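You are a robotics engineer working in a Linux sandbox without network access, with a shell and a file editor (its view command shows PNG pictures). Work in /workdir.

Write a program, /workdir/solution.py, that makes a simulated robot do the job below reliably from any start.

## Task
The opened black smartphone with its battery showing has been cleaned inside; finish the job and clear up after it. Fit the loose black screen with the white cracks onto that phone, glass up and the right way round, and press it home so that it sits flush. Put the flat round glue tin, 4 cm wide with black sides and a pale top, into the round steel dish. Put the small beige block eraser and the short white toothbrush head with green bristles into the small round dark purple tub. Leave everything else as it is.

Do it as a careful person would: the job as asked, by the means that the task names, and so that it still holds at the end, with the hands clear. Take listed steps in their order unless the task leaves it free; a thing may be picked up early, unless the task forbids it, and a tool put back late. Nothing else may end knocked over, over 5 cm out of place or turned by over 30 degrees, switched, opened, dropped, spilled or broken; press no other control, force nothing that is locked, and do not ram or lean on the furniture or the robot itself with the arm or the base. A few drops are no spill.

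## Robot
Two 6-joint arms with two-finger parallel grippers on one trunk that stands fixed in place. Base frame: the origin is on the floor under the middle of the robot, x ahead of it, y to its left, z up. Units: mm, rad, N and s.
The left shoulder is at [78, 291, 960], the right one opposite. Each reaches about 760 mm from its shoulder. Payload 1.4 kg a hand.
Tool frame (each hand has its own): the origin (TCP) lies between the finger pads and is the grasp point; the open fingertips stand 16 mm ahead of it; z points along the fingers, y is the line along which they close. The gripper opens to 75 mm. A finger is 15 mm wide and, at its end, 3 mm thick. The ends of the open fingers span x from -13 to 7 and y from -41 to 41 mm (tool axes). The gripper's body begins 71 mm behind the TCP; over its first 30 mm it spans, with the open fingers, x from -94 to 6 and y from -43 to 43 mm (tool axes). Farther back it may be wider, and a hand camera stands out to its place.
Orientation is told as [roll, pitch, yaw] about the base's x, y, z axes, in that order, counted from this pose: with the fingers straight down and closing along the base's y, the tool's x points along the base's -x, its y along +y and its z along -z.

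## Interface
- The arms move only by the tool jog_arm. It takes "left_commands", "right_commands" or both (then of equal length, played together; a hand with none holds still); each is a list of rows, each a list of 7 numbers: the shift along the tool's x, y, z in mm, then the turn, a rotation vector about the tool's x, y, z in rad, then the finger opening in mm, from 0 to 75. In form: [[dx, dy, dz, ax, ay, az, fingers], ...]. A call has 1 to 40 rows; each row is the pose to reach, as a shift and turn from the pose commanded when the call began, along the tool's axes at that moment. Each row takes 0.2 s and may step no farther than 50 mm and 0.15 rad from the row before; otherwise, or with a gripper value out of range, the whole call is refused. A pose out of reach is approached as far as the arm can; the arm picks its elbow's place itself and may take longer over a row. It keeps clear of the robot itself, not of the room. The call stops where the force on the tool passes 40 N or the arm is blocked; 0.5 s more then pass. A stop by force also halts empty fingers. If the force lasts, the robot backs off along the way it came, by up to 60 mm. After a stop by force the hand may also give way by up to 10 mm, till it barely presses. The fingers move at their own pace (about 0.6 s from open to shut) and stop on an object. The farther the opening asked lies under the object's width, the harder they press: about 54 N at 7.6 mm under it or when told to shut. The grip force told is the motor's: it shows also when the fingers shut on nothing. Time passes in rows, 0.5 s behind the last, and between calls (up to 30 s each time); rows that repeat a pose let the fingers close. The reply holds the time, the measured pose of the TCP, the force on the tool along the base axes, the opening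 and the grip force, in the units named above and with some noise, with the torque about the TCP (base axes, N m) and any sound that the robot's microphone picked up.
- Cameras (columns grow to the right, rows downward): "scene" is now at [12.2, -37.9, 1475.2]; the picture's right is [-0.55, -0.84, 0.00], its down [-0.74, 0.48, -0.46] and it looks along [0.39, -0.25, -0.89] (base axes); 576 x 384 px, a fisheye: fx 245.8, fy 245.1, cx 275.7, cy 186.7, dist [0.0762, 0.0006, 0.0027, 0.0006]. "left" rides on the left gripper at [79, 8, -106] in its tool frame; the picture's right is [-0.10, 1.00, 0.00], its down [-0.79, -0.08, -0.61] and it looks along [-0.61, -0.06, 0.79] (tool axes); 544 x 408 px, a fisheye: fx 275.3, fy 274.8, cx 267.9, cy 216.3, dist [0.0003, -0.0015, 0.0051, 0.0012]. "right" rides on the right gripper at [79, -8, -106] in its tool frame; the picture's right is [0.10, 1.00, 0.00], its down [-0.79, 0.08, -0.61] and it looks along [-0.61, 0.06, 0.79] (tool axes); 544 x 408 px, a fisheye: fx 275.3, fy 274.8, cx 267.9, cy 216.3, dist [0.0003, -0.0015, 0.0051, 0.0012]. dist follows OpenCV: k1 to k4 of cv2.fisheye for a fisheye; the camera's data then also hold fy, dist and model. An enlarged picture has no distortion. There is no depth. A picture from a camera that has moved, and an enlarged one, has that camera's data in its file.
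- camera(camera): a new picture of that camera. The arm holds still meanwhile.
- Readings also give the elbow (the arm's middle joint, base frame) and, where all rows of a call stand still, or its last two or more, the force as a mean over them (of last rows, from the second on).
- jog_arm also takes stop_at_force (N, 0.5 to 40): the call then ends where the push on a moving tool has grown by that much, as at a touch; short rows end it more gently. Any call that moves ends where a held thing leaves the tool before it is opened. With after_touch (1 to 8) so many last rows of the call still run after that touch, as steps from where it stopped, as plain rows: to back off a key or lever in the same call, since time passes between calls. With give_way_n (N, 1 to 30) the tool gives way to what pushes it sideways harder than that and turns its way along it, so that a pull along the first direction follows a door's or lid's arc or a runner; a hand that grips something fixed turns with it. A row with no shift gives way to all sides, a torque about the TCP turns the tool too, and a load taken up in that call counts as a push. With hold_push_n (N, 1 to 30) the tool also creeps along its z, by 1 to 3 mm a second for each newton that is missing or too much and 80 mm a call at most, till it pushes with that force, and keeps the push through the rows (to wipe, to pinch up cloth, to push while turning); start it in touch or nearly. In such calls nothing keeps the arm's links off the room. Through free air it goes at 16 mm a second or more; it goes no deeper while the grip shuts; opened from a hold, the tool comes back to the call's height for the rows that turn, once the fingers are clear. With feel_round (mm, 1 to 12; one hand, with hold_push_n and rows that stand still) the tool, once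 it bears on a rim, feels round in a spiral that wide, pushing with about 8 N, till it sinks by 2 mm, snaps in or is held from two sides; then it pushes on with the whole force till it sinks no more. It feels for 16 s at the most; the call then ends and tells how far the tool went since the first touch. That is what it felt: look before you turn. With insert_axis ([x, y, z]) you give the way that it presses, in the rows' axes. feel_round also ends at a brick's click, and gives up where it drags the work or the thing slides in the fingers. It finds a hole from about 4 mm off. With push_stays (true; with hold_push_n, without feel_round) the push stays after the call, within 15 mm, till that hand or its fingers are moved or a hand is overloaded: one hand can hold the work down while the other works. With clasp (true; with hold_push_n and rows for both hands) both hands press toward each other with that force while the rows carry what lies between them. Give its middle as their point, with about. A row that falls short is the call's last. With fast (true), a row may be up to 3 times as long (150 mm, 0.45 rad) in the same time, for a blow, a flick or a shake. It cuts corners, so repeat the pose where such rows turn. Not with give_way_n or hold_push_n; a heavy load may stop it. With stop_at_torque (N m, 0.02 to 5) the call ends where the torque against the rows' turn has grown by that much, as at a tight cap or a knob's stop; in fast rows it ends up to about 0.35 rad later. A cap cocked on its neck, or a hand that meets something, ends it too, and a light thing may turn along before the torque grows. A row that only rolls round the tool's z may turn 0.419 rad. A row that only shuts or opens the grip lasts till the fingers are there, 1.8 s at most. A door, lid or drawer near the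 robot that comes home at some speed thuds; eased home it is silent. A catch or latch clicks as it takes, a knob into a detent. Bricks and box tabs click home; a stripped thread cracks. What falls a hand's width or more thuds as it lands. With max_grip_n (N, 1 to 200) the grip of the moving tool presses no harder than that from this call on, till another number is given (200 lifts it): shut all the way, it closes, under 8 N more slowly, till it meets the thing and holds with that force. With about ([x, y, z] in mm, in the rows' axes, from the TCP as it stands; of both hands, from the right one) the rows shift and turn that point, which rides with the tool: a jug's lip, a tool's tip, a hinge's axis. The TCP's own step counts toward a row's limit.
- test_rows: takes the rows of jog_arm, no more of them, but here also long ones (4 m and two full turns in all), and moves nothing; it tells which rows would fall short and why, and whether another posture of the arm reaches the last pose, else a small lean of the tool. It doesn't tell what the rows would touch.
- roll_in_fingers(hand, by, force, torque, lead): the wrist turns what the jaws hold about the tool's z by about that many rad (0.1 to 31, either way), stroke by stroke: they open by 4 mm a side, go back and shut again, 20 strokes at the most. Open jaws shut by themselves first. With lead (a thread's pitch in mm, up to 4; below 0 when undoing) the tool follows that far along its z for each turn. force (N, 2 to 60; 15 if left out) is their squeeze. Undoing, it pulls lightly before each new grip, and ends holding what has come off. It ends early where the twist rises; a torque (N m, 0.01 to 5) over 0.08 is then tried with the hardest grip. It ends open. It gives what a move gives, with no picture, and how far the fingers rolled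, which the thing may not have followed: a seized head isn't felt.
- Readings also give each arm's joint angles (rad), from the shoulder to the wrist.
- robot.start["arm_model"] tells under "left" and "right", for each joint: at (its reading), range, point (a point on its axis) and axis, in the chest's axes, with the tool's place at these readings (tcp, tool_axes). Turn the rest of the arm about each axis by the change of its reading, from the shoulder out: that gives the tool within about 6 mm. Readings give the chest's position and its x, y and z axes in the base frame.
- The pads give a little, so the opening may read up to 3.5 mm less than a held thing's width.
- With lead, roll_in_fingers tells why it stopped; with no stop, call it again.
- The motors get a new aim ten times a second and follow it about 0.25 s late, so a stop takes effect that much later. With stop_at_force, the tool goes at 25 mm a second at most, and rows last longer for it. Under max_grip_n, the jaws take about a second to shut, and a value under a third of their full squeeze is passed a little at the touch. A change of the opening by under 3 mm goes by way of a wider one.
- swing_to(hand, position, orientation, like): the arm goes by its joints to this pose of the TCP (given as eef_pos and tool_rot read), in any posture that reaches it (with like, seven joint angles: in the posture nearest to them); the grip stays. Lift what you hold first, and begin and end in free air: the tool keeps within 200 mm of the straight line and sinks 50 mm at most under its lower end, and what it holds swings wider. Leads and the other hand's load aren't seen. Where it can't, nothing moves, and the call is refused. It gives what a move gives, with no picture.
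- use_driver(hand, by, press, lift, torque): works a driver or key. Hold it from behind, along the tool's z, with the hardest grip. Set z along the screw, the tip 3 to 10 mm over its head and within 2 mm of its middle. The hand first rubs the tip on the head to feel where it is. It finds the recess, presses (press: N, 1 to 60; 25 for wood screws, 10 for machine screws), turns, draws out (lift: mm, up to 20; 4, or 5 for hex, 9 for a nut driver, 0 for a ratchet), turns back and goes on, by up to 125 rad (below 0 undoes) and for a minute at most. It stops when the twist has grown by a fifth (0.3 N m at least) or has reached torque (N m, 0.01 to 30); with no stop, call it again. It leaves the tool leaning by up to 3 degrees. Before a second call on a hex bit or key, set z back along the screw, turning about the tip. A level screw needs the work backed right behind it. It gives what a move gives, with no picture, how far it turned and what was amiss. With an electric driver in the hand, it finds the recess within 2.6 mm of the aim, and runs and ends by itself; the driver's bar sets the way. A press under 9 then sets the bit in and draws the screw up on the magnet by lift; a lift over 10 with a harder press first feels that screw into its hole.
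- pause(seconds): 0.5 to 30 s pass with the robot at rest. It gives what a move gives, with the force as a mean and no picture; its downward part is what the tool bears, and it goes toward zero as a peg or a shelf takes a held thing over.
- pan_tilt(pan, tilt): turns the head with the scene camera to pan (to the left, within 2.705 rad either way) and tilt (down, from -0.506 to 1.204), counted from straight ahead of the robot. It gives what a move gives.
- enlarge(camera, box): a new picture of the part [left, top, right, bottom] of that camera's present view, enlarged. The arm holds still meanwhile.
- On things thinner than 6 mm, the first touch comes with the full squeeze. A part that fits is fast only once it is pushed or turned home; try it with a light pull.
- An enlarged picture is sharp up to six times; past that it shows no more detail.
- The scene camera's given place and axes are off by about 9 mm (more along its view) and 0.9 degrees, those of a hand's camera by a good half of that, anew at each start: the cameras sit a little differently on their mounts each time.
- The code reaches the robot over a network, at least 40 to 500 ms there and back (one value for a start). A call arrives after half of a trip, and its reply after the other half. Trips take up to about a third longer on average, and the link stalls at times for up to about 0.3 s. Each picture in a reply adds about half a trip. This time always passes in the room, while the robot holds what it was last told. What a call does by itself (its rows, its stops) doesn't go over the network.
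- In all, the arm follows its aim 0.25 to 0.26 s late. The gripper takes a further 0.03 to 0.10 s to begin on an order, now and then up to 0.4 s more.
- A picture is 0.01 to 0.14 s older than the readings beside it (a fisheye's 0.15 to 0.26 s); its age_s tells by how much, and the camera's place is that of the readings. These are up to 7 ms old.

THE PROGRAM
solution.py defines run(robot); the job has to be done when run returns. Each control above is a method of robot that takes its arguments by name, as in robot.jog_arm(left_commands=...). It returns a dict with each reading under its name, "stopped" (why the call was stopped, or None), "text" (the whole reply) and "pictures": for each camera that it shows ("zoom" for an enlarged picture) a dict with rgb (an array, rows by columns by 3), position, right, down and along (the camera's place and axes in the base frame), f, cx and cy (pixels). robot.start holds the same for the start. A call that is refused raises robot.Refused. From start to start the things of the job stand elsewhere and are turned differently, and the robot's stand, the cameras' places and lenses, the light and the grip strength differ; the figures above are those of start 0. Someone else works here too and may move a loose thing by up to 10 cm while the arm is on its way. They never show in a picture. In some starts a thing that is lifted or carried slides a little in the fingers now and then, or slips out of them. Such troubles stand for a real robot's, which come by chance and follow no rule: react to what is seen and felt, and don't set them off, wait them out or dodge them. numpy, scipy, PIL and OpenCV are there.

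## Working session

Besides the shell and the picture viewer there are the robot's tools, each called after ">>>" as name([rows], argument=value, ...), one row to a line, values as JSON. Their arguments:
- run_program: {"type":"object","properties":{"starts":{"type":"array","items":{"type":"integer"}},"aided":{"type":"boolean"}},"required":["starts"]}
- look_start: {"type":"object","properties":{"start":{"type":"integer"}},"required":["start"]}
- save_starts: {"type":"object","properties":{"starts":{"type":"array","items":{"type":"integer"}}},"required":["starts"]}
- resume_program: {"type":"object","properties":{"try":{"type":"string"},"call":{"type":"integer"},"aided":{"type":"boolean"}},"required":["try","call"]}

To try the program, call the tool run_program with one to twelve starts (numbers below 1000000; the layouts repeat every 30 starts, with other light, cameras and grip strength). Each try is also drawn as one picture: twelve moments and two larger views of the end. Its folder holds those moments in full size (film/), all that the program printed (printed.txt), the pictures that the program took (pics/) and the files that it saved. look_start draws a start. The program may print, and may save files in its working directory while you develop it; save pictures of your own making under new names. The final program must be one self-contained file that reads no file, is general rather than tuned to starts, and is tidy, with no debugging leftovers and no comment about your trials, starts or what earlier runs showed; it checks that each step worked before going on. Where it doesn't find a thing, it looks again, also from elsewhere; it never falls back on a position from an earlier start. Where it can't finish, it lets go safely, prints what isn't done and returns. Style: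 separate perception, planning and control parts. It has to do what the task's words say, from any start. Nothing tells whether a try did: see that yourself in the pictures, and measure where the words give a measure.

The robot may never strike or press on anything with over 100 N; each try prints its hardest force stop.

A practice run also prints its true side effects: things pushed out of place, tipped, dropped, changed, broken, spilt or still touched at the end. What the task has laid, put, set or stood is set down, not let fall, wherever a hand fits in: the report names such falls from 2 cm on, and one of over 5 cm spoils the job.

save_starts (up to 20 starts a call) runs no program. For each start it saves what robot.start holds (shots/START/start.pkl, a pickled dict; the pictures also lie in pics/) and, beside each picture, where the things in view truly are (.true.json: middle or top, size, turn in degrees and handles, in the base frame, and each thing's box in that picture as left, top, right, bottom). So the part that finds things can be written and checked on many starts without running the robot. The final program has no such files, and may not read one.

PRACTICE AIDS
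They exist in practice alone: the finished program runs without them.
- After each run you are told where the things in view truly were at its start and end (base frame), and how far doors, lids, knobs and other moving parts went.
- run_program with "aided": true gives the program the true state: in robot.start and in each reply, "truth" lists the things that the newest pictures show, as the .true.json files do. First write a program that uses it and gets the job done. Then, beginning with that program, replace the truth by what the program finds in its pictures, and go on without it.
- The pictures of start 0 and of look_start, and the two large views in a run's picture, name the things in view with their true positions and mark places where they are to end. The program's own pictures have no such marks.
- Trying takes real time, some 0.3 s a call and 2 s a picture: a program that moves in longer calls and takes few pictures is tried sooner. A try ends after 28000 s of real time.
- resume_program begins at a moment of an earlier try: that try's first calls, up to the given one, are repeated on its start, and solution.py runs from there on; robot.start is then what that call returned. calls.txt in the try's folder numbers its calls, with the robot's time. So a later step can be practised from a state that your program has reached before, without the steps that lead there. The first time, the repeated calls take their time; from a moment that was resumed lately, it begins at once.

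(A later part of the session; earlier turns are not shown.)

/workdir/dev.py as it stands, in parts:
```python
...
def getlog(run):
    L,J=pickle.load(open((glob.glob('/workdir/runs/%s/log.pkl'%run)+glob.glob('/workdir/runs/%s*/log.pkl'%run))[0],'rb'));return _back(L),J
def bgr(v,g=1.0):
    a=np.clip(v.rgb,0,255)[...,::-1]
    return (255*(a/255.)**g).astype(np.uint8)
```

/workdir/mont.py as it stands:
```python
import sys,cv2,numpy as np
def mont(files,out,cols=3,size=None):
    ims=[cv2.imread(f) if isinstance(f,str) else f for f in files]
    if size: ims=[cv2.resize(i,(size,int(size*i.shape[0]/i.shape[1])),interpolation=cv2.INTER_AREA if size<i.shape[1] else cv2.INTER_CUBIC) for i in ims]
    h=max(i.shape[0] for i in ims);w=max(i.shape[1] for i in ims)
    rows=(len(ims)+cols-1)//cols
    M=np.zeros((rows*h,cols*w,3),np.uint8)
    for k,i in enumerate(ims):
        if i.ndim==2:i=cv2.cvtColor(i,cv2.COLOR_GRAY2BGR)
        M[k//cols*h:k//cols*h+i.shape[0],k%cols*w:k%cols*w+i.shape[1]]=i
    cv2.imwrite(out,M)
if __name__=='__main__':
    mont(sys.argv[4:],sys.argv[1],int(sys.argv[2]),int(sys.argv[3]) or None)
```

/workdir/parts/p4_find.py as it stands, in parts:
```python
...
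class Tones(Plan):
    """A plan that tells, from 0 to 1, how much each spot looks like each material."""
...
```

```bash
cd /workdir && cat parts/p8_job.py
```

```text
# ======================================================================
# Control: the job
# ======================================================================

class Head:
    """Takes sharp overview pictures of the bench; its camera's pose sets the map's frame."""

    SPOTS = [(x, y, MAT) for x in (400, 620) for y in (-200, 0, 200)]

    def __init__(self, robot):
        self.robot = robot
        robot.pan_tilt(pan=0.0, tilt=1.0)
        self.wide = View(robot.camera(camera="scene")["pictures"]["scene"])
        self.boxes = [box_round(self.wide, [spot], 50) for spot in self.SPOTS]
        self.levelled = False

    def survey(self):
        views = [View(self.robot.enlarge(camera="scene", box=box)["pictures"]["zoom"]) for box in self.boxes]
        for view in views:
            view.pose = self.wide.pose
        if not self.levelled:
            self.level(views)
        KEEP('tiles', views)  #dbg
        survey = Survey(views)
        SURVEY(survey)  #dbg
        return survey

    def level(self, views):
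        """Sets the camera's height and lean right by the phone, whose size is known and which lies flat."""
        phone = find_slabs(views, Survey.CENTRE, Survey.HALF, 12).get("phone")
        if phone is not None:
            self.wide.pose = laid_flat(phone, PHONE_TOP) @ inverse(phone) @ self.wide.pose
        for view in views:
            view.pose = self.wide.pose
        self.levelled = True


class Stowing:
    """One try at putting a small thing into its holder."""

    def __init__(self, hand, item, plan, survey, obstacles):
        self.hand, self.item, self.plan, self.survey, self.obstacles = hand, item, plan, survey, obstacles
        self.held, self.taken_at = None, None

    def run(self):
        self.take()
        try:
            self.put()
        except Halted:
            if self.holding():
                self.put_back()
            raise

    def holding(self):
        return -4.5 < self.hand.width() - self.item.width < 8

    def grip(self, frame, height=0.0):
        return raised(grip_pose(self.item, frame, self.plan.hold, self.plan.grip_yaw, self.plan.grip_tilt), height)

    def see_from_above(self):
        """The thing's pose, from a hand's picture and the survey's together."""
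        item, mapped = self.item, self.survey.things[self.item.name]
        view = self.hand.located_picture(self.survey.map)
        seen = find(item.name, [view], mapped[:3, 3], item.span, item.rises)
        KEEP('sight', item.name, view, self.hand.pose(), mapped, seen, (), self.hand.mount)  #dbg
        if seen is None:
            raise Halted(f"the {item.name} is not where it was")
        frame, mismatch = triangulate(mapped, self.survey.eyes[item.name], seen, view.pose[:3, 3], item.noise)
        SAY('sight', item.name, 'd', frame[:3, 3] - mapped[:3, 3], 'mis', round(mismatch, 1))  #dbg
        if mismatch > 8:
            raise Halted(f"the {item.name} has moved")
        return frame

    def see_closely(self, frame):
        """The thing's pose once more, from just over it."""
        item, view = self.item, self.hand.picture()
        seen = find(item.name, [view], frame[:3, 3], item.span, frame[2, 3] - FINDERS[item.name][1] + np.array(item.rises))
        KEEP('close', item.name, view, self.hand.pose(), frame, seen)  #dbg
        if seen is None:
            SAY('close: not seen')  #dbg
            return frame
        seen = slid(seen, view.pose[:3, 3], frame[2, 3])
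        SAY('close', seen[:3, 3] - frame[:3, 3])  #dbg
        if apart(seen, frame) > 10:
            raise Halted(f"the {item.name} has moved")
        return seen

    def see_holder(self):
        name = self.item.holder
        mapped, view = self.survey.things[name], self.hand.picture(self.held)
        seen = find(name, [view], mapped[:3, 3], 65) if name == "tub" else None
        KEEP('holder', name, view, self.hand.pose(), mapped, seen)  #dbg
        SAY('holder', name, None if seen is None else seen[:3, 3] - mapped[:3, 3])  #dbg
        if seen is not None and apart(seen, mapped) < 10:
            return between(mapped, seen, 0.5)
        if not holder_shows(view, name, mapped):
            raise Halted(f"the {name} has moved")
        return mapped

    def take(self):
        hand, item = self.hand, self.item
        hand.opening = item.opening
        hover = look_height(self.plan.grip_tilt)
        hand.reach_out(self.grip(self.survey.things[item.name], hover + 44))
        frame = self.see_from_above()
        hand.move(self.grip(frame, hover), pace=12)
        frame = self.see_closely(frame)
        hand.settle(self.grip(frame, item.depth + 5), 1.5, pace=8)
        hand.move(self.grip(frame, -self.plan.deeper), pace=5, learn=0)
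        hand.settle(self.grip(frame, -self.plan.deeper), 1.2, tries=4)
        KEEP('grasp', item.name, hand.picture(), hand.pose(), frame)  #dbg
        SAY('at grip', hand.miss(self.grip(frame))[:3], 'toe', apply(hand.pose(), TOE), TR(hand, item.name))  #dbg
        hand.fingers(0, force=20, rows=6)
        SAY('width', hand.width(), TR(hand, item.name))  #dbg
        if not self.holding():
            hand.fingers(item.opening)
            raise Halted(f"the fingers missed the {item.name}")
        self.taken_at = hand.pose()
        self.held = apply(inverse(hand.pose()) @ frame, item.body)
        self.held[:, 1] -= self.held[:, 1].mean()
        hand.leave_place()

    def carry(self, goal):
        """Carries the thing low over the bench to a pose, or to just above it."""
        points = np.vstack([gripper_points(self.item.width), self.held])
        self.hand.move(*self.obstacles.way(self.hand.pose(), goal, points), pace=18)
        self.check_hold()

    def check_hold(self):
        if not self.holding():
            raise Halted(f"the {self.item.name} has slipped out")

    def put(self):
        hand, item = self.hand, self.item
        holder = self.survey.things[item.holder]
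        height = holder[2, 3] + 8 - apply(holder @ self.plan.release, self.held)[:, 2].min()
        self.carry(raised(holder @ self.plan.release, height))
        SAY('carried', apply(hand.pose(), self.held).mean(0), TR(hand, item.name))  #dbg
        release = self.see_holder() @ self.plan.release
        hand.settle(raised(release, height - 3), 1.5, pace=8, tries=3)
        self.check_hold()
        hand.move(release, pace=6, learn=0)
        KEEP('release', item.name, hand.picture(), hand.pose(), self.held)  #dbg
        SAY('lowered', hand.miss(release)[:3], apply(hand.pose(), self.held).mean(0), 'low', apply(hand.pose(), self.held)[:, 2].min(), TR(hand, item.name, item.holder))  #dbg
        self.let_go()
        SAY('let go', TR(hand, item.name, item.holder))  #dbg

    def put_back(self):
        try:
            self.carry(self.taken_at)
            self.hand.move(raised(self.taken_at, 2), pace=5, learn=0)
        finally:
            self.let_go()

    def let_go(self):
        self.hand.fingers(self.hand.width() + SPARE_OPENING, rows=4)


class Fitting:
    """One try at laying the screen on the phone and pressing it home."""

    # How far the screen's and the phone's poses may be off at a look.
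    LOOSE = [5, 5, 4, 0.03, 0.012, 0.05], [4, 4, 3, 0.008, 0.008, 0.03]
    LIFTED = [4, 1.5, 2, 0.03, 0.06, 0.02], [3, 3, 2, 0.005, 0.005, 0.02]
    CARRIED = [0.4, 0.4, 1.5, 0.01, 0.02, 0.005], [4, 4, 2, 0.005, 0.005, 0.02]
    HOVERING = [0.3, 0.3, 0.7, 0.005, 0.01, 0.004], [1.5, 1.2, 0.7, 0.002, 0.002, 0.006]

    def __init__(self, hand, end, tilt, bench_map, screen, phone):
        self.hand, self.tilt, self.map = hand, tilt, bench_map
        self.screen, self.phone = screen @ end, phone @ end
        self.held, self.taken_at = None, None
        self.home = False

    def run(self):
        snaps = self.hand.snaps
        self.approach()
        in_place = np.all(np.abs(self.offset()[:2]) < 1.5)
        if not in_place:
            self.take()
            try:
                self.lay()
            except Halted:
                if self.holding():
                    self.put_back()
                raise
        self.press(snaps)
        self.home = self.hand.snaps > snaps or in_place

    def over(self, frame, height, along=0.0):
        return over(frame, height, along, self.tilt)

    def holding(self):
        return 66 < self.hand.width() < 70.4

    def offset(self):
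        """The screen's place and yaw as counted from the phone."""
        gap = inverse(self.phone) @ self.screen
        return np.r_[gap[:3, 3], yaw_of(gap)]

    def see(self, spreads, reaches, wide=None):
        """Looks at the screen and the phone; tells for each what share of its edge was found."""
        hand = self.hand
        if self.held is not None:
            if not self.holding():
                raise Halted("the screen has slipped out")
            self.screen = hand.pose() @ self.held
        wide = wide or hand.picture()
        views = [wide, hand.enlarged(wide, corners(self.screen, (185, 75)))]
        frames, shares = fit_pair(views, [self.screen, self.phone], spreads, reaches)
        KEEP('see', views, hand.pose(), [self.screen, self.phone], frames, shares, self.held, spreads, reaches)  #dbg
        SAY('see', np.round(100 * np.array(shares)).astype(int), 'ds', six(inverse(self.screen) @ frames[0]), 'dp', six(inverse(self.phone) @ frames[1])[[0, 1, 2, 5]], 'rel', six(inverse(frames[1]) @ frames[0]))  #dbg
        self.screen, self.phone = (new if share > 0.4 else old for old, new, share in zip((self.screen, self.phone), frames, shares))
        if self.held is not None:
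            self.held = inverse(hand.pose()) @ self.screen
        return shares

    def approach(self):
        hand = self.hand
        hand.opening = 64.0
        hand.reach_out(self.over(self.screen, 60, 20))
        wide = hand.located_picture(self.map)
        if apart(self.screen, self.phone) < SCREEN_SIZE[1]:
            self.screen = find_glass(wide, self.screen)
        screen_share, phone_share = self.see(self.LOOSE, (6, 3, 1.5, 1), wide)
        if max(screen_share, phone_share * (apart(self.screen, self.phone) < 5)) < 0.4:
            raise Halted("the screen is not where it was")

    def take(self):
        """Rests the fingertips on the glass and spreads them over its edges, so that they find even a narrow gap."""
        hand = self.hand
        for _ in range(3):
            hand.settle(self.over(self.screen, 6.5), 1.0, pace=10)
            if max(self.see(self.LOOSE, (5, 3, 1.5, 1))) < 0.4:
                raise Halted("the screen is not where it was")
            miss = np.abs(hand.miss(self.over(self.screen, 6.5)))
            if miss[1] < 1.2 and miss[3:].max() < 0.015:
                break
        for height in (2.7, 0.2, -1.8):
            hand.nudge(self.over(self.screen, height), 0, 2)
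        SAY('on glass', hand.miss(self.over(self.screen, 0))[:3])  #dbg
        hand.fingers(OPEN)
        self.see(self.LIFTED, (4, 2, 1))
        for height in (-3.3, -5.3, -6.3):
            hand.nudge(self.over(self.screen, height), 0, 2)
        self.close_on_edges()
        self.taken_at = hand.pose()
        self.held = inverse(hand.pose()) @ self.screen
        self.held[1:3, 3] = 0, np.clip(self.held[2, 3], 12, 15)
        hand.rise(max(PHONE_TOP + 12 - self.screen[2, 3], 10), pace=4)

    def close_on_edges(self):
        """Shuts the fingers; tries higher if they caught the phone under the screen, lower if they passed over it."""
        hand = self.hand
        for _ in range(5):
            SAY('closing at', hand.miss(self.over(self.screen, 0))[:3], TR(hand, 'phone', 'screen'))  #dbg
            hand.fingers(55, force=20, rows=6)
            SAY('width', hand.width())  #dbg
            if self.holding():
                return
            height = hand.miss(self.over(self.screen, 0))[2]
            aim = max(1.0 - height, -2.0) if hand.width() > 70 else -height - 1.3
            hand.fingers(OPEN)
            hand.settle(self.over(self.screen, aim), (1.5, 1.0, 0.4), tries=4)
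        raise Halted("the fingers missed the screen")

    def above(self, height, along=0.0):
        """The tool's pose that holds the screen's top face at a height over the phone."""
        return self.phone @ pose(None, (along, 0, height)) @ inverse(self.held)

    def lay(self):
        """Shows the camera the screen's near end, then the phone's, and lines the two up just over the rim."""
        hand = self.hand
        self.see(self.LIFTED, (5, 3, 2, 1))
        hand.move(self.above(12, -8), pace=10)
        self.see((self.LIFTED[0], self.HOVERING[1]), (5, 3, 2, 1))
        SAY('held', six(pose(DOWN) @ self.held), TR(hand, 'phone', 'screen'))  #dbg
        hand.move(self.above(10, 12), pace=6)
        if self.see(self.CARRIED, (9, 5, 2, 1))[1] < 0.5:
            raise Halted("the phone is not where it was")
        for _ in range(6):
            hand.settle(self.above(5.8, 0.4), (0.6, 0.6, 1.2), pace=4, tries=5)
            self.see(self.HOVERING, (3, 1.5, 1))
            along, across, height, yaw = self.offset()
            if abs(along - 0.3) < 0.9 and abs(across) < 0.9 and height < 7.5 and abs(yaw) < 0.012:
                break
        SAY('down', TR(hand, 'phone', 'screen'))  #dbg
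        hand.fingers(OPEN, rows=4)
        self.held = None
        hand.rise(10, pace=4)
        SAY('laid', TR(hand, 'phone', 'screen'))  #dbg

    def put_back(self):
        try:
            self.hand.move(raised(self.taken_at, 14), pace=10)
            self.hand.move(raised(self.taken_at, 3), pace=4, learn=0)
        finally:
            self.hand.fingers(OPEN, rows=4)

    def press(self, snaps):
        """Presses the glass till it snaps in; the soft arm turns each mm of aim beyond it into about a newton."""
        hand = self.hand
        hand.fingers(30.0)
        hand.move(self.over(self.phone, 10), pace=8)
        for depth in (7, 14):
            hand.move(self.over(self.phone, -depth), pace=3, learn=0)
            SAY('pressed', hand.snaps, hand.miss(self.over(self.phone, 2))[:3], hand.reply[hand.side + '_ft_force'], TR(hand, 'phone', 'screen'))  #dbg
            if hand.snaps > snaps:
                break


class Job:
    """Runs the steps, looks at the outcome of each, and tries again where it is not as wanted."""

    TRIES = 6

    def __init__(self, robot):
        self.hands = {side: Hand(robot, side) for side in ("left", "right")}
        for hand in self.hands.values():
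            hand.get_ready()
        self.head = Head(robot)
        self.survey = self.head.survey()
        for hand in self.hands.values():
            self.look_out(hand, lambda view: bool(hand.calibration.fixes))

    def arms(self):
        return {side: hand.arm for side, hand in self.hands.items() if hand.calibration.fixes}

    def look_out(self, hand, enough):
        """Takes pictures from high over the bench till one of them is enough."""
        try:
            for number, place in enumerate(lookouts(hand.arm)):
                (hand.move if number else hand.reach_out)(place)
                if enough(hand.located_picture(self.survey.map)):
                    break
        except Halted as reason:
            print("Could not look from there:", reason)
        hand.withdraw()

    def seek(self, settled):
        """Looks again with the head, then with each hand, till settled() holds; tells whether it does."""
        def enough(view):
            self.survey.add([view])
            SURVEY(self.survey)  #dbg
            return settled()

        if not settled():
            self.survey = self.head.survey()
        for side in self.arms():
            if not settled():
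                self.look_out(self.hands[side], enough)
        return settled()

    def attempt(self, action):
        """Runs one try of a step, clears the view of the bench and surveys the outcome."""
        try:
            action.run()
        except Halted as reason:
            print("Starting over:", reason)
            SAY('HALTED', reason)  #dbg
        action.hand.withdraw()
        self.survey = self.head.survey()

    def screen_and_phone(self, last_phone):
        """Their poses, or None; a phone that the screen has come to cover is where it was last seen."""
        screen, phone = (self.survey.things.get(name) for name in ("screen", "phone"))
        if (screen is None or phone is None) and last_phone is not None:
            phone = last_phone if phone is None else phone
            screen = find_screen_on(self.survey.looks[-1], phone)
        return None if screen is None or phone is None else (resting(screen, phone), phone)

    def fit_screen(self):
        phone = None
        for _ in range(self.TRIES):
            if not self.seek(lambda: self.screen_and_phone(phone) is not None):
                return False
            screen, phone = self.screen_and_phone(phone)
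            plan = plan_fitting(self.arms(), screen, phone)
            SAY('PLAN screen', plan and (plan[0], plan[2]), six(screen), six(phone))  #dbg
            if plan is None:
                return False
            side, end, tilt = plan
            fitting = Fitting(self.hands[side], end, tilt, self.survey.map, screen, phone)
            self.attempt(fitting)
            if fitting.home:
                return True
            phone = laid_flat(fitting.phone @ end, PHONE_TOP)
        return False

    def stow(self, item):
        names, failed = (item.name, item.holder), []
        for tries_left in range(self.TRIES, -1, -1):
            if not self.seek(lambda: self.survey.lies_outside(*names) or self.survey.lies_inside(*names)):
                return False
            if self.survey.lies_inside(*names):
                return True
            obstacles = Obstacles(self.survey, item.name)
            plan = plan_transfer(self.arms(), item, self.survey, obstacles, failed) if tries_left else None
            SAY('PLAN', item.name, plan and (plan.side, round(plan.grip_yaw, 2), plan.grip_tilt, plan.deeper))  #dbg
            if plan is None:
                return False
            self.attempt(Stowing(self.hands[plan.side], item, plan, self.survey, obstacles))
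            failed.append(plan)


def run(robot):
    job = Job(robot)
    undone = [] if job.fit_screen() else ["the screen is not pressed home on the phone"]
    undone += [f"the {item.name} is not in the {item.holder}" for item in ITEMS if not job.stow(item)]
    print("Not done: " + "; ".join(undone) if undone else "The job is done.")
```

```bash
cd /workdir && ls runs | tail -30; cat runs/025_start11/say.txt | cut -c1-260; echo; cat runs/025_start15/say.txt | cut -c1-260 | tail -32
```

```text
014_start0
015_start0
016_start0
017_start0
018_start0
019_start0
020_start0
021_start0
022_start1
022_start5
022_start8
023_start10
023_start11
023_start12
023_start13
023_start14
023_start15
023_start2
023_start28
023_start3
023_start6
023_start7
023_start9
024_start11
024_start13
024_start2
025_start11
025_start15
025_start2
025_start9
calib 0.91 [  77.2    9.9 -112.1]
calib 0.89 [  74.    -2.3 -102.3]
SURVEY phone [462 -36 770  87] screen [386 -32 766  88] tin [469 103 774   0] eraser [588 -48 772   0] brush [524 104 766 -44] tub [391 101 797   0] dish [659  43 812   0]
  scores slab phone 0.81/1.00 slab screen 0.80/0.98 tin 0.95 eraser 0.75 brush 0.92 tub 0.59 dish 0.46
locate 135 [-3.8 -5.1  4.3 -3.3  2.6  0.4]
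  cal left [-0.  -0.1 -0.  -2.6  2.3  1.1] [-6.4 -0.  -0.3] left [-0. -0. -0.]
locate 113 [-8.2 15.8  6.   4.8  1.6 -0.3]
  cal right [ 0.   0.4  0.1  3.7 -1.1 -1.1] [22.3  2.6 -2.8] left [ 0.1  0.  -0. ]
PLAN screen ('right', 0.0) [386.3 -32.1 766.3   0.    0.   88.2] [462.  -35.7 770.    0.   -0.1  86.6]
locate 106 [-1.8 -4.   1.7  0.1  0.3 -0.5]
  cal right [-0.   0.5  0.1  4.  -1.8 -1.5] [26.6  0.3 -3. ] left [ 0.2 -0.4 -1. ]
see [ 71 100] ds [ 0.1 -0.7 -0.9  1.3  0.5  0.4] dp [ 0.1 -0.3 -0.8  0. ] rel [-0.9 75.5 -3.3  1.7  0.7  2. ]
see [ 77 100] ds [1.  1.8 0.2 0.2 0.1 0.2] dp [ 1.1  1.7 -0.4  0.2] rel [-0.8 75.6 -2.6  1.9  0.9  1.9]
see [ 75 100] ds [0.7 0.4 0.3 0.2 0.  0.1] dp [0.8 0.4 0.2 0.2] rel [-0.6 75.6 -2.5  2.1  1.   1.8]
on glass [-0.6 -0.4  1.5]
see [71 99] ds [-0.3 -0.1 -0.3 -0.2  0.  -0.1] dp [-0.5  0.1  0.2 -0.5] rel [-1.1 75.4 -2.9  2.   0.8  2.2]
closing at [0.2 0.8 3.3] phone=([459, -44, 766], -93, 0, [763, 770]) screen=([383, -40, 765], -92, 1, [763, 767])
width 69.2
see [ 68 100] ds [-0.4  0.3 -0.  -0.   0.   0.1] dp [-1.  -1.4  0.5  0.5] rel [-2.  78.6  7.   2.3  1.3  1.9]
see [ 96 100] ds [-0.1 -0.7 -1.2  0.4 -0.9 -0. ] dp [-1.4 -1.9 -0.5  0.2] rel [-7.   3.6  7.8  0.7 -0.8 -0.3]
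held [ -0.3  -0.4 -13.7   0.6  -0.8  -0.1] phone=([459, -44, 766], -93, 0, [763, 770]) screen=([454, -51, 778], -93, 1, [775, 780])
see [96 99] ds [ 0.4  0.  -1.3  0.  -0.8  0.3] dp [ 3.1  1.1 -0.9  0.1] rel [ 8.6 -1.1  6.   0.3 -1.   0.3]
see [ 93 100] ds [-0.2  0.1  0.9 -0.1  0.3 -0.3] dp [-1.5 -1.4  0.4 -0.3] rel [ 1.2  2.   6.9  0.3  0.5 -0.1]
see [98 97] ds [-0.  -0.  -0.1 -0.1 -0.1 -0. ] dp [-0.4 -0.2  0.3  0.1] rel [1.2 0.7 6.3 0.2 0.1 0.2]
down phone=([459, -44, 766], -93, 0, [763, 770]) screen=([458, -43, 776], -93, 1, [774, 778])
laid phone=([459, -44, 766], -93, 0, [763, 770]) screen=([459, -42, 771], -93, 0, [770, 772])
!! 159.5 None ['heard: snap']
pressed 1 [-0.  -1.2  1.8] [-0.3, 0.5, 3.4] phone=([459, -44, 766], -93, 0, [763, 770]) screen=([459, -44, 771], -93, 0, [770, 772])
SURVEY screen [462 -36 772  87] tin [469 103 774   0] eraser [588 -48 772   0] brush [524 104 766 -44] tub [391 101 797   0] dish [659  43 812   0]
  scores slab screen 0.87/1.00 tin 0.95 eraser 0.75 brush 0.92 tub 0.60 dish 0.45
PLAN tin ('right', np.float64(0.81), 0.5, 0)
locate 105 [-3.3  0.7 -2.7  0.7  0.2 -0.3]
  cal right [-0.2  0.5  0.1  4.2 -2.  -1.8] [26.9  0.1 -2.6] left [-0.3 -2.5  0.8]
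sight tin d [-1.3 -0.1  2.1] mis 0.2
close [-1.1  2.   0. ]
at grip [-1.2 -1.  -0. ] toe [467.8 104.7 768.2] tin=([465, 95, 768], -90, 0, [763, 774])
width 40.7 tin=([465, 95, 769], -90, 0, [763, 774])
!! 209.7 stopped in row 8 (right hand): the held thing left the tool; the commanded pose is now the measured one ['stopped in row 8 (right hand): the held thing left the tool; the commanded pose is now the measured one']
HALTED stopped in row 8 (right hand): the held thing left the tool; the commanded pose is now the measured one
SURVEY screen [462 -36 772  87] eraser [588 -48 772   0] tub [391 101 797   0] dish [659  43 812   0]
  scores slab screen 0.87/1.00 tin 0.06 eraser 0.75 brush 0.28 tub 0.60 dish 0.45
SURVEY screen [462 -36 772  87] eraser [588 -48 772   0] tub [391 101 797   0] dish [659  43 812   0]
  scores slab screen 0.87/1.00 tin 0.06 eraser 0.75 brush 0.28 tub 0.60 dish 0.45
locate 121 [ 0.3  0.2 -1.2 -0.1 -0.1 -0.1]
  cal left [-0.1 -0.2 -0.  -2.5  2.2  1.1] [-6.  0. -0.] left [-0.2  0.1  0.6]
SURVEY screen [462 -36 772  87] eraser [588 -48 772   0] tub [391 101 797   0] dish [659  43 812   0]
  scores slab screen 0.87/1.00 tin 0.06 eraser 0.75 brush 0.28 tub 0.60 dish 0.45 tin 0.04 slab screen 0.42/0.75 tin 0.03 brush 0.29
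locate 96 [ 0.8  0.4 -0.3  0.1  0.3 -0.3]
  cal left [-0.  -0.4 -0.  -2.2  2.3  1.3] [-4.4 -0.5 -0.6] left [0.3 0.7 0.4]
SURVEY screen [462 -36 772  87] eraser [588 -48 772   0] tub [391 101 797   0] dish [659  43 812   0]
  scores slab screen 0.87/1.00 tin 0.06 eraser 0.75 brush 0.28 tub 0.60 dish 0.45 tin 0.04 slab screen 0.42/0.75 tin 0.03 brush 0.29 tin 0.04 tin 0.01 slab screen 0.87/0.98 tin 0.03 brush 0.22
locate 60 [-1.9  1.5 -0.6  0.1 -0.   0.2]
  cal left [ 0.1 -0.5 -0.  -2.   2.1  1.5] [-2.8  0.4 -1.6] left [ 0.2 -0.7  0.9]
SURVEY screen [462 -36 772  87] eraser [588 -48 772   0] tub [391 101 797   0] dish [659  43 812   0]
  scores slab screen 0.87/1.00 tin 0.06 eraser 0.75 brush 0.28 tub 0.60 dish 0.45 tin 0.04 slab screen 0.42/0.75 tin 0.03 brush 0.29 tin 0.04 tin 0.01 slab screen 0.87/0.98 tin 0.03 brush 0.22 tin 0.04 tin 0.01 tin 0.01 slab screen 0.87/1.00 tin 0.04 brush 0.3
locate 89 [ 1.8  1.2 -1.4  0.2 -0.   0.1]
  cal right [-0.3  0.6  0.1  4.1 -2.1 -1.9] [26.5  0.3 -1.4] left [-0.5  1.   1. ]
SURVEY screen [462 -36 772  87] eraser [588 -48 772   0] tub [391 101 797   0] dish [659  43 812   0]
  scores slab screen 0.87/1.00 tin 0.06 eraser 0.75 brush 0.28 tub 0.60 dish 0.45 tin 0.04 slab screen 0.42/0.75 tin 0.03 brush 0.29 tin 0.04 tin 0.01 slab screen 0.87/0.98 tin 0.03 brush 0.22 tin 0.04 tin 0.01 tin 0.01 slab screen 0.87/1.00 tin 0.04 brush 0.3
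locate 68 [-2.  -0.7 -0.8 -0.3 -0.3 -0.2]
  cal right [-0.2  0.6  0.1  4.2 -2.  -1.8] [27.2  0.3 -0.8] left [ 0.4 -1.   1.2]
SURVEY screen [462 -36 772  87] eraser [588 -48 772   0] tub [391 101 797   0] dish [659  43 812   0]
  scores slab screen 0.87/1.00 tin 0.06 eraser 0.75 brush 0.28 tub 0.60 dish 0.45 tin 0.04 slab screen 0.42/0.75 tin 0.03 brush 0.29 tin 0.04 tin 0.01 slab screen 0.87/0.98 tin 0.03 brush 0.22 tin 0.04 tin 0.01 tin 0.01 slab screen 0.87/1.00 tin 0.04 brush 0.3
locate 67 [ 4.3 -1.5 -0.2  0.3  0.2  0.2]
  cal right [-0.2  0.4  0.1  4.7 -2.1 -1.8] [29.1  1.7 -1.8] left [-1.4  2.1  0.2]
SURVEY screen [462 -36 772  87] eraser [588 -48 772   0] tub [391 101 797   0] dish [659  43 812   0]
  scores slab screen 0.87/1.00 tin 0.06 eraser 0.75 brush 0.28 tub 0.60 dish 0.45 tin 0.04 slab screen 0.42/0.75 tin 0.03 brush 0.29 tin 0.04 tin 0.01 slab screen 0.87/0.98 tin 0.03 brush 0.22 tin 0.04 tin 0.01 tin 0.01 slab screen 0.87/1.00 tin 0.04 brush 0.3
holds eraser 0.0
holds eraser 0.0
holds eraser 0.0
holds eraser 0.0
holds eraser 0.0
holds eraser 0.0
holds eraser 0.0
PLAN eraser ('right', np.float64(0.26), 0.5, 0)
locate 139 [-1.3 -1.  -2.5  0.7 -0.2  0.1]
  cal right [-0.4  0.7  0.1  4.3 -2.  -2. ] [26.2  2.  -0.2] left [-2.  -1.4 -0.3]
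sight eraser d [-3.8  0.6  4.8] mis 0.5
close [-0.6  1.   0. ]
at grip [ 2.1 -1.7  0.9] toe [582.3 -48.7 770.5] eraser=([581, -55, 773], -90, 7, [767, 779])
width 24.1 eraser=([583, -56, 777], -76, 7, [770, 783])
carried [392.2 101.  811.5] eraser=([393, 93, 814], -40, 9, [807, 821])
holder tub [-2.7  5.7  0. ]
lowered [-0.9  0.2 -1.2] [388.8 103.7 775.6] low 769.2832843719557 eraser=([390, 96, 778], -39, 9, [771, 785]) tub=([387, 94, 781], -91, 0, [765, 797])
let go eraser=([389, 95, 773], -39, 0, [769, 778]) tub=([387, 94, 781], -91, 0, [765, 797])
SURVEY screen [462 -36 772  87] eraser [397 103 772   0] tub [391 101 797   0] dish [659  43 812   0]
  scores slab screen 0.87/1.00 tin 0.08 eraser 0.50 brush 0.28 tub 0.61 dish 0.45
holds eraser 0.146
holds eraser 0.146
holds eraser 0.146
holds eraser 0.146
holds eraser 0.146
holds brush 0.0
SURVEY screen [462 -36 772  87] eraser [397 103 772   0] tub [391 101 797   0] dish [659  43 812   0]
  scores slab screen 0.87/1.00 tin 0.09 eraser 0.50 brush 0.28 tub 0.60 dish 0.45
holds brush 0.0
locate 110 [-0.1 -0.5  0.2 -0.1  0.1  0.1]
  cal left [ 0.1 -0.5 -0.  -2.   2.1  1.5] [-2.9  0.4 -1.7] left [-0.   0.1 -0.3]
SURVEY screen [462 -36 772  87] eraser [397 103 772   0] tub [391 101 797   0] dish [659  43 812   0]
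  scores slab screen 0.87/1.00 tin 0.09 eraser 0.50 brush 0.28 tub 0.60 dish 0.45 slab screen 0.42/0.77 tin 0.07 brush 0.22
holds brush 0.0
holds brush 0.0
locate 107 [ 0.1  0.3 -0.8  0.   0.1 -0.3]
  cal left [ 0.1 -0.6 -0.  -1.9  2.2  1.5] [-2.7  0.3 -1.8] left [-0.1  0.3  0.3]
SURVEY screen [462 -36 772  87] eraser [397 103 772   0] tub [391 101 797   0] dish [659  43 812   0]
  scores slab screen 0.87/1.00 tin 0.09 eraser 0.50 brush 0.28 tub 0.60 dish 0.45 slab screen 0.42/0.77 tin 0.07 brush 0.22 slab screen 0.87/0.99 tin 0.06 brush 0.25
holds brush 0.0
holds brush 0.0
holds brush 0.0
locate 51 [-1.2  0.6 -0.5  0.2 -0.1  0.1]
SURVEY screen [462 -36 772  87] eraser [397 103 772   0] tub [391 101 797   0] dish [659  43 812   0]
  scores slab screen 0.87/1.00 tin 0.09 eraser 0.50 brush 0.28 tub 0.60 dish 0.45 slab screen 0.42/0.77 tin 0.07 brush 0.22 slab screen 0.87/0.99 tin 0.06 brush 0.25 slab screen 0.86/1.00 tin 0.10 brush 0.30
holds brush 0.0
holds brush 0.0
holds brush 0.0
holds brush 0.0
holds brush 0.0
holds brush 0.0
holds brush 0.0
holds brush 0.0
locate 87 [ 0.9  0.9 -0.2 -0.1  0.1  0. ]
  cal right [-0.4  0.8  0.1  4.2 -2.  -2. ] [26.1  2.   0.4] left [0.3 1.  0.6]
SURVEY screen [462 -36 772  87] eraser [397 103 772   0] tub [391 101 797   0] dish [659  43 812   0]
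  scores slab screen 0.87/1.00 tin 0.09 eraser 0.50 brush 0.28 tub 0.60 dish 0.45 slab screen 0.42/0.77 tin 0.07 brush 0.22 slab screen 0.87/0.99 tin 0.06 brush 0.25 slab screen 0.86/1.00 tin 0.10 brush 0.30 slab screen 0.62/0.99 tin 0.01 brush 0.27
holds brush 0.0
holds brush 0.0
holds brush 0.0
holds brush 0.0
holds brush 0.0
locate 57 [ 1.8 -0.9  4.8  0.  -1.3 -0.3]
SURVEY screen [462 -36 772  87] eraser [397 103 772   0] tub [391 101 797   0] dish [659  43 812   0]
  scores slab screen 0.87/1.00 tin 0.09 eraser 0.50 brush 0.28 tub 0.60 dish 0.45 slab screen 0.42/0.77 tin 0.07 brush 0.22 slab screen 0.87/0.99 tin 0.06 brush 0.25 slab screen 0.86/1.00 tin 0.10 brush 0.30 slab screen 0.62/0.99 tin 0.01 brush 0.27 tin 0.04 b
holds brush 0.0
holds brush 0.0
holds brush 0.0
holds brush 0.0
holds brush 0.0
holds brush 0.0
locate 81 [ 2.4 -1.3  0.2  0.1 -0.   0.1]
  cal right [-0.4  0.6  0.2  4.4 -2.  -2. ] [27.2  2.7 -0.3] left [-0.8  2.4 -0.3]
SURVEY screen [462 -36 772  87] eraser [397 103 772   0] tub [391 101 797   0] dish [659  43 812   0]
  scores slab screen 0.87/1.00 tin 0.09 eraser 0.50 brush 0.28 tub 0.60 dish 0.45 slab screen 0.42/0.77 tin 0.07 brush 0.22 slab screen 0.87/0.99 tin 0.06 brush 0.25 slab screen 0.86/1.00 tin 0.10 brush 0.30 slab screen 0.62/0.99 tin 0.01 brush 0.27 tin 0.04 b
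holds brush 0.0
holds brush 0.0
holds brush 0.0
holds brush 0.0
holds brush 0.0
holds brush 0.0
holds brush 0.0
holds brush 0.0
holds brush 0.0
holds brush 0.0
holds brush 0.0
holds brush 0.0
holds brush 0.0
holds brush 0.0

holds brush 0.0
holds brush 0.0
holds brush 0.0
holds brush 0.0
locate 101 [-1.9  0.1 -0.8 -0.4  0.   0.2]
  cal right [ 0.5  0.4 -0.2 -1.1 -0.1 -6.3] [ -0.5 -14.9   2.1] left [ 1.6 -0.7  0.7]
SURVEY screen [458  -8 772  87] tin [544 116 774   0] eraser [387 136 772   0] tub [386 133 797   0] dish [652  73 812   0]
  scores slab screen 0.86/1.00 tin 0.89 eraser 0.50 brush 0.33 tub 0.63 dish 0.47 slab screen 0.62/1.00 brush 0.27 slab screen 0.42/0.91 brush 0.27 slab screen 0.76/1.00 brush 0.31 brush 0.28 slab screen 0.69/1.00 brush 0.20
holds brush 0.0
holds brush 0.0
holds brush 0.0
holds brush 0.0
holds brush 0.0
holds brush 0.0
locate 95 [ 2.2 -1.  -0.3  0.3  0.  -0.2]
  cal right [ 0.5  0.4 -0.2 -0.9 -0.1 -6.3] [  0.6 -14.4   1.8] left [-0.2  0.6 -0.1]
SURVEY screen [458  -8 772  87] tin [544 116 774   0] eraser [387 136 772   0] tub [386 133 797   0] dish [652  73 812   0]
  scores slab screen 0.86/1.00 tin 0.89 eraser 0.50 brush 0.33 tub 0.63 dish 0.47 slab screen 0.62/1.00 brush 0.27 slab screen 0.42/0.91 brush 0.27 slab screen 0.76/1.00 brush 0.31 brush 0.28 slab screen 0.69/1.00 brush 0.20 slab screen 0.69/1.00 brush 0.32
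holds brush 0.0
holds brush 0.0
holds brush 0.0
holds brush 0.0
holds brush 0.0
holds brush 0.0
holds brush 0.0
holds brush 0.0
holds brush 0.0
holds brush 0.0
holds brush 0.0
holds brush 0.0
holds brush 0.0
holds brush 0.0
```

```bash
cd /workdir && cat > a.py <<'E'
from dev import *
ims=[]
for run,c in (('025_start11',(526,85)),('025_start15',(540,118))):
    L,J=getlog(run)
    tiles=[k for k in L if k[0]=='tiles']
    t=Tones(tiles[2][1],c,60,778,0.3)
    ims.append(bgr(t))
    ss=[k for k in L if k[0]=='sight' and k[1]=='tin']
    for k in ss[-2:]:
        t=Tones([k[2]],c,60,778,0.3); ims.append(bgr(t))
print(len(ims))
while len(ims)%3: ims.append(ims[0]*0)
cv2.imwrite('v/m.png',np.vstack([np.hstack(ims[i:i+3]) for i in range(0,len(ims),3)]))
E
python3 a.py; grep -n "" runs/025_start15/say.txt | sed -n 24,50p | cut -c1-220
```

```text
5
24:see [100  99] ds [-0.1 -0.  -0.  -0.  -0.1 -0.1] dp [ 0.6 -0.   0.6 -0.2] rel [-0.1  0.6  4.   0.1 -0.3  0.1]
25:down phone=([460, 6, 766], -94, 0, [763, 770]) screen=([461, 6, 774], -93, 0, [772, 776])
26:laid phone=([460, 6, 766], -94, 0, [763, 770]) screen=([461, 6, 771], -93, 0, [770, 772])
27:!! 132.6 None ['heard: snap']
28:pressed 1 [ 0.6 -0.1  2.3] [-2.4, 1.7, 2.6] phone=([460, 6, 766], -94, 0, [763, 770]) screen=([460, 6, 771], -93, 0, [770, 772])
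29:SURVEY screen [458  -8 772  87] tin [454 131 774   0] eraser [582 -19 772   0] brush [516 132 766 -42] tub [386 133 797   0] dish [652  73 812   0]
30:  scores slab screen 0.86/1.00 tin 0.97 eraser 0.73 brush 0.96 tub 0.61 dish 0.47
31:PLAN tin ('left', np.float64(-0.38), 0.35, 0)
32:locate 91 [ 0.5  0.3 -3.9  0.2 -0.3 -0.4]
33:  cal left [-0.3  0.5  0.1 -0.1 -1.3 -1.1] [  1.1 -12.    2. ] left [-1.7  0.5  1.1]
34:sight tin d [-0.1 -0.   0. ] mis 0.1
35:close [ 0.  -0.2  0. ]
36:at grip [-0.1 -0.9 -0.6] toe [453.6 130.  766.1] tin=([458, 146, 768], -3, 0, [763, 774])
37:width 40.9 tin=([458, 145, 768], -3, 0, [763, 774])
38:!! 171.0 stopped in row 13 (left hand): the held thing left the tool; the commanded pose is now the measured one ['stopped in row 13 (left hand): the held thing left the tool; the commanded pose is now the measured on
39:HALTED stopped in row 13 (left hand): the held thing left the tool; the commanded pose is now the measured one
40:SURVEY screen [458  -8 772  87] tin [544 116 774   0] eraser [582 -19 772   0] tub [386 133 797   0] dish [652  73 812   0]
41:  scores slab screen 0.86/1.00 tin 0.89 eraser 0.73 brush 0.33 tub 0.62 dish 0.47
42:PLAN tin ('left', np.float64(0.06), 0.5, 0)
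43:locate 137 [-2.2  0.3 -3.5  0.2  0.5  0.4]
44:  cal left [-0.4  0.5  0.1 -0.  -1.2 -1.3] [ -0.1 -13.4   2.2] left [-2.3 -1.1  1. ]
45:HALTED the tin is not where it was
46:SURVEY screen [458  -8 772  87] tin [544 116 774   0] eraser [582 -19 772   0] tub [386 133 797   0] dish [652  73 812   0]
47:  scores slab screen 0.86/1.00 tin 0.89 eraser 0.73 brush 0.33 tub 0.62 dish 0.47
48:PLAN tin ('left', np.float64(0.07), 0.6, 1)
49:locate 127 [-1.9  0.3 -2.6 -0.   0.2  0.3]
50:  cal left [-0.5  0.4  0.2 -0.1 -1.1 -1.4] [ -0.9 -14.    2.5] left [-1.7 -1.1  0.9]
```

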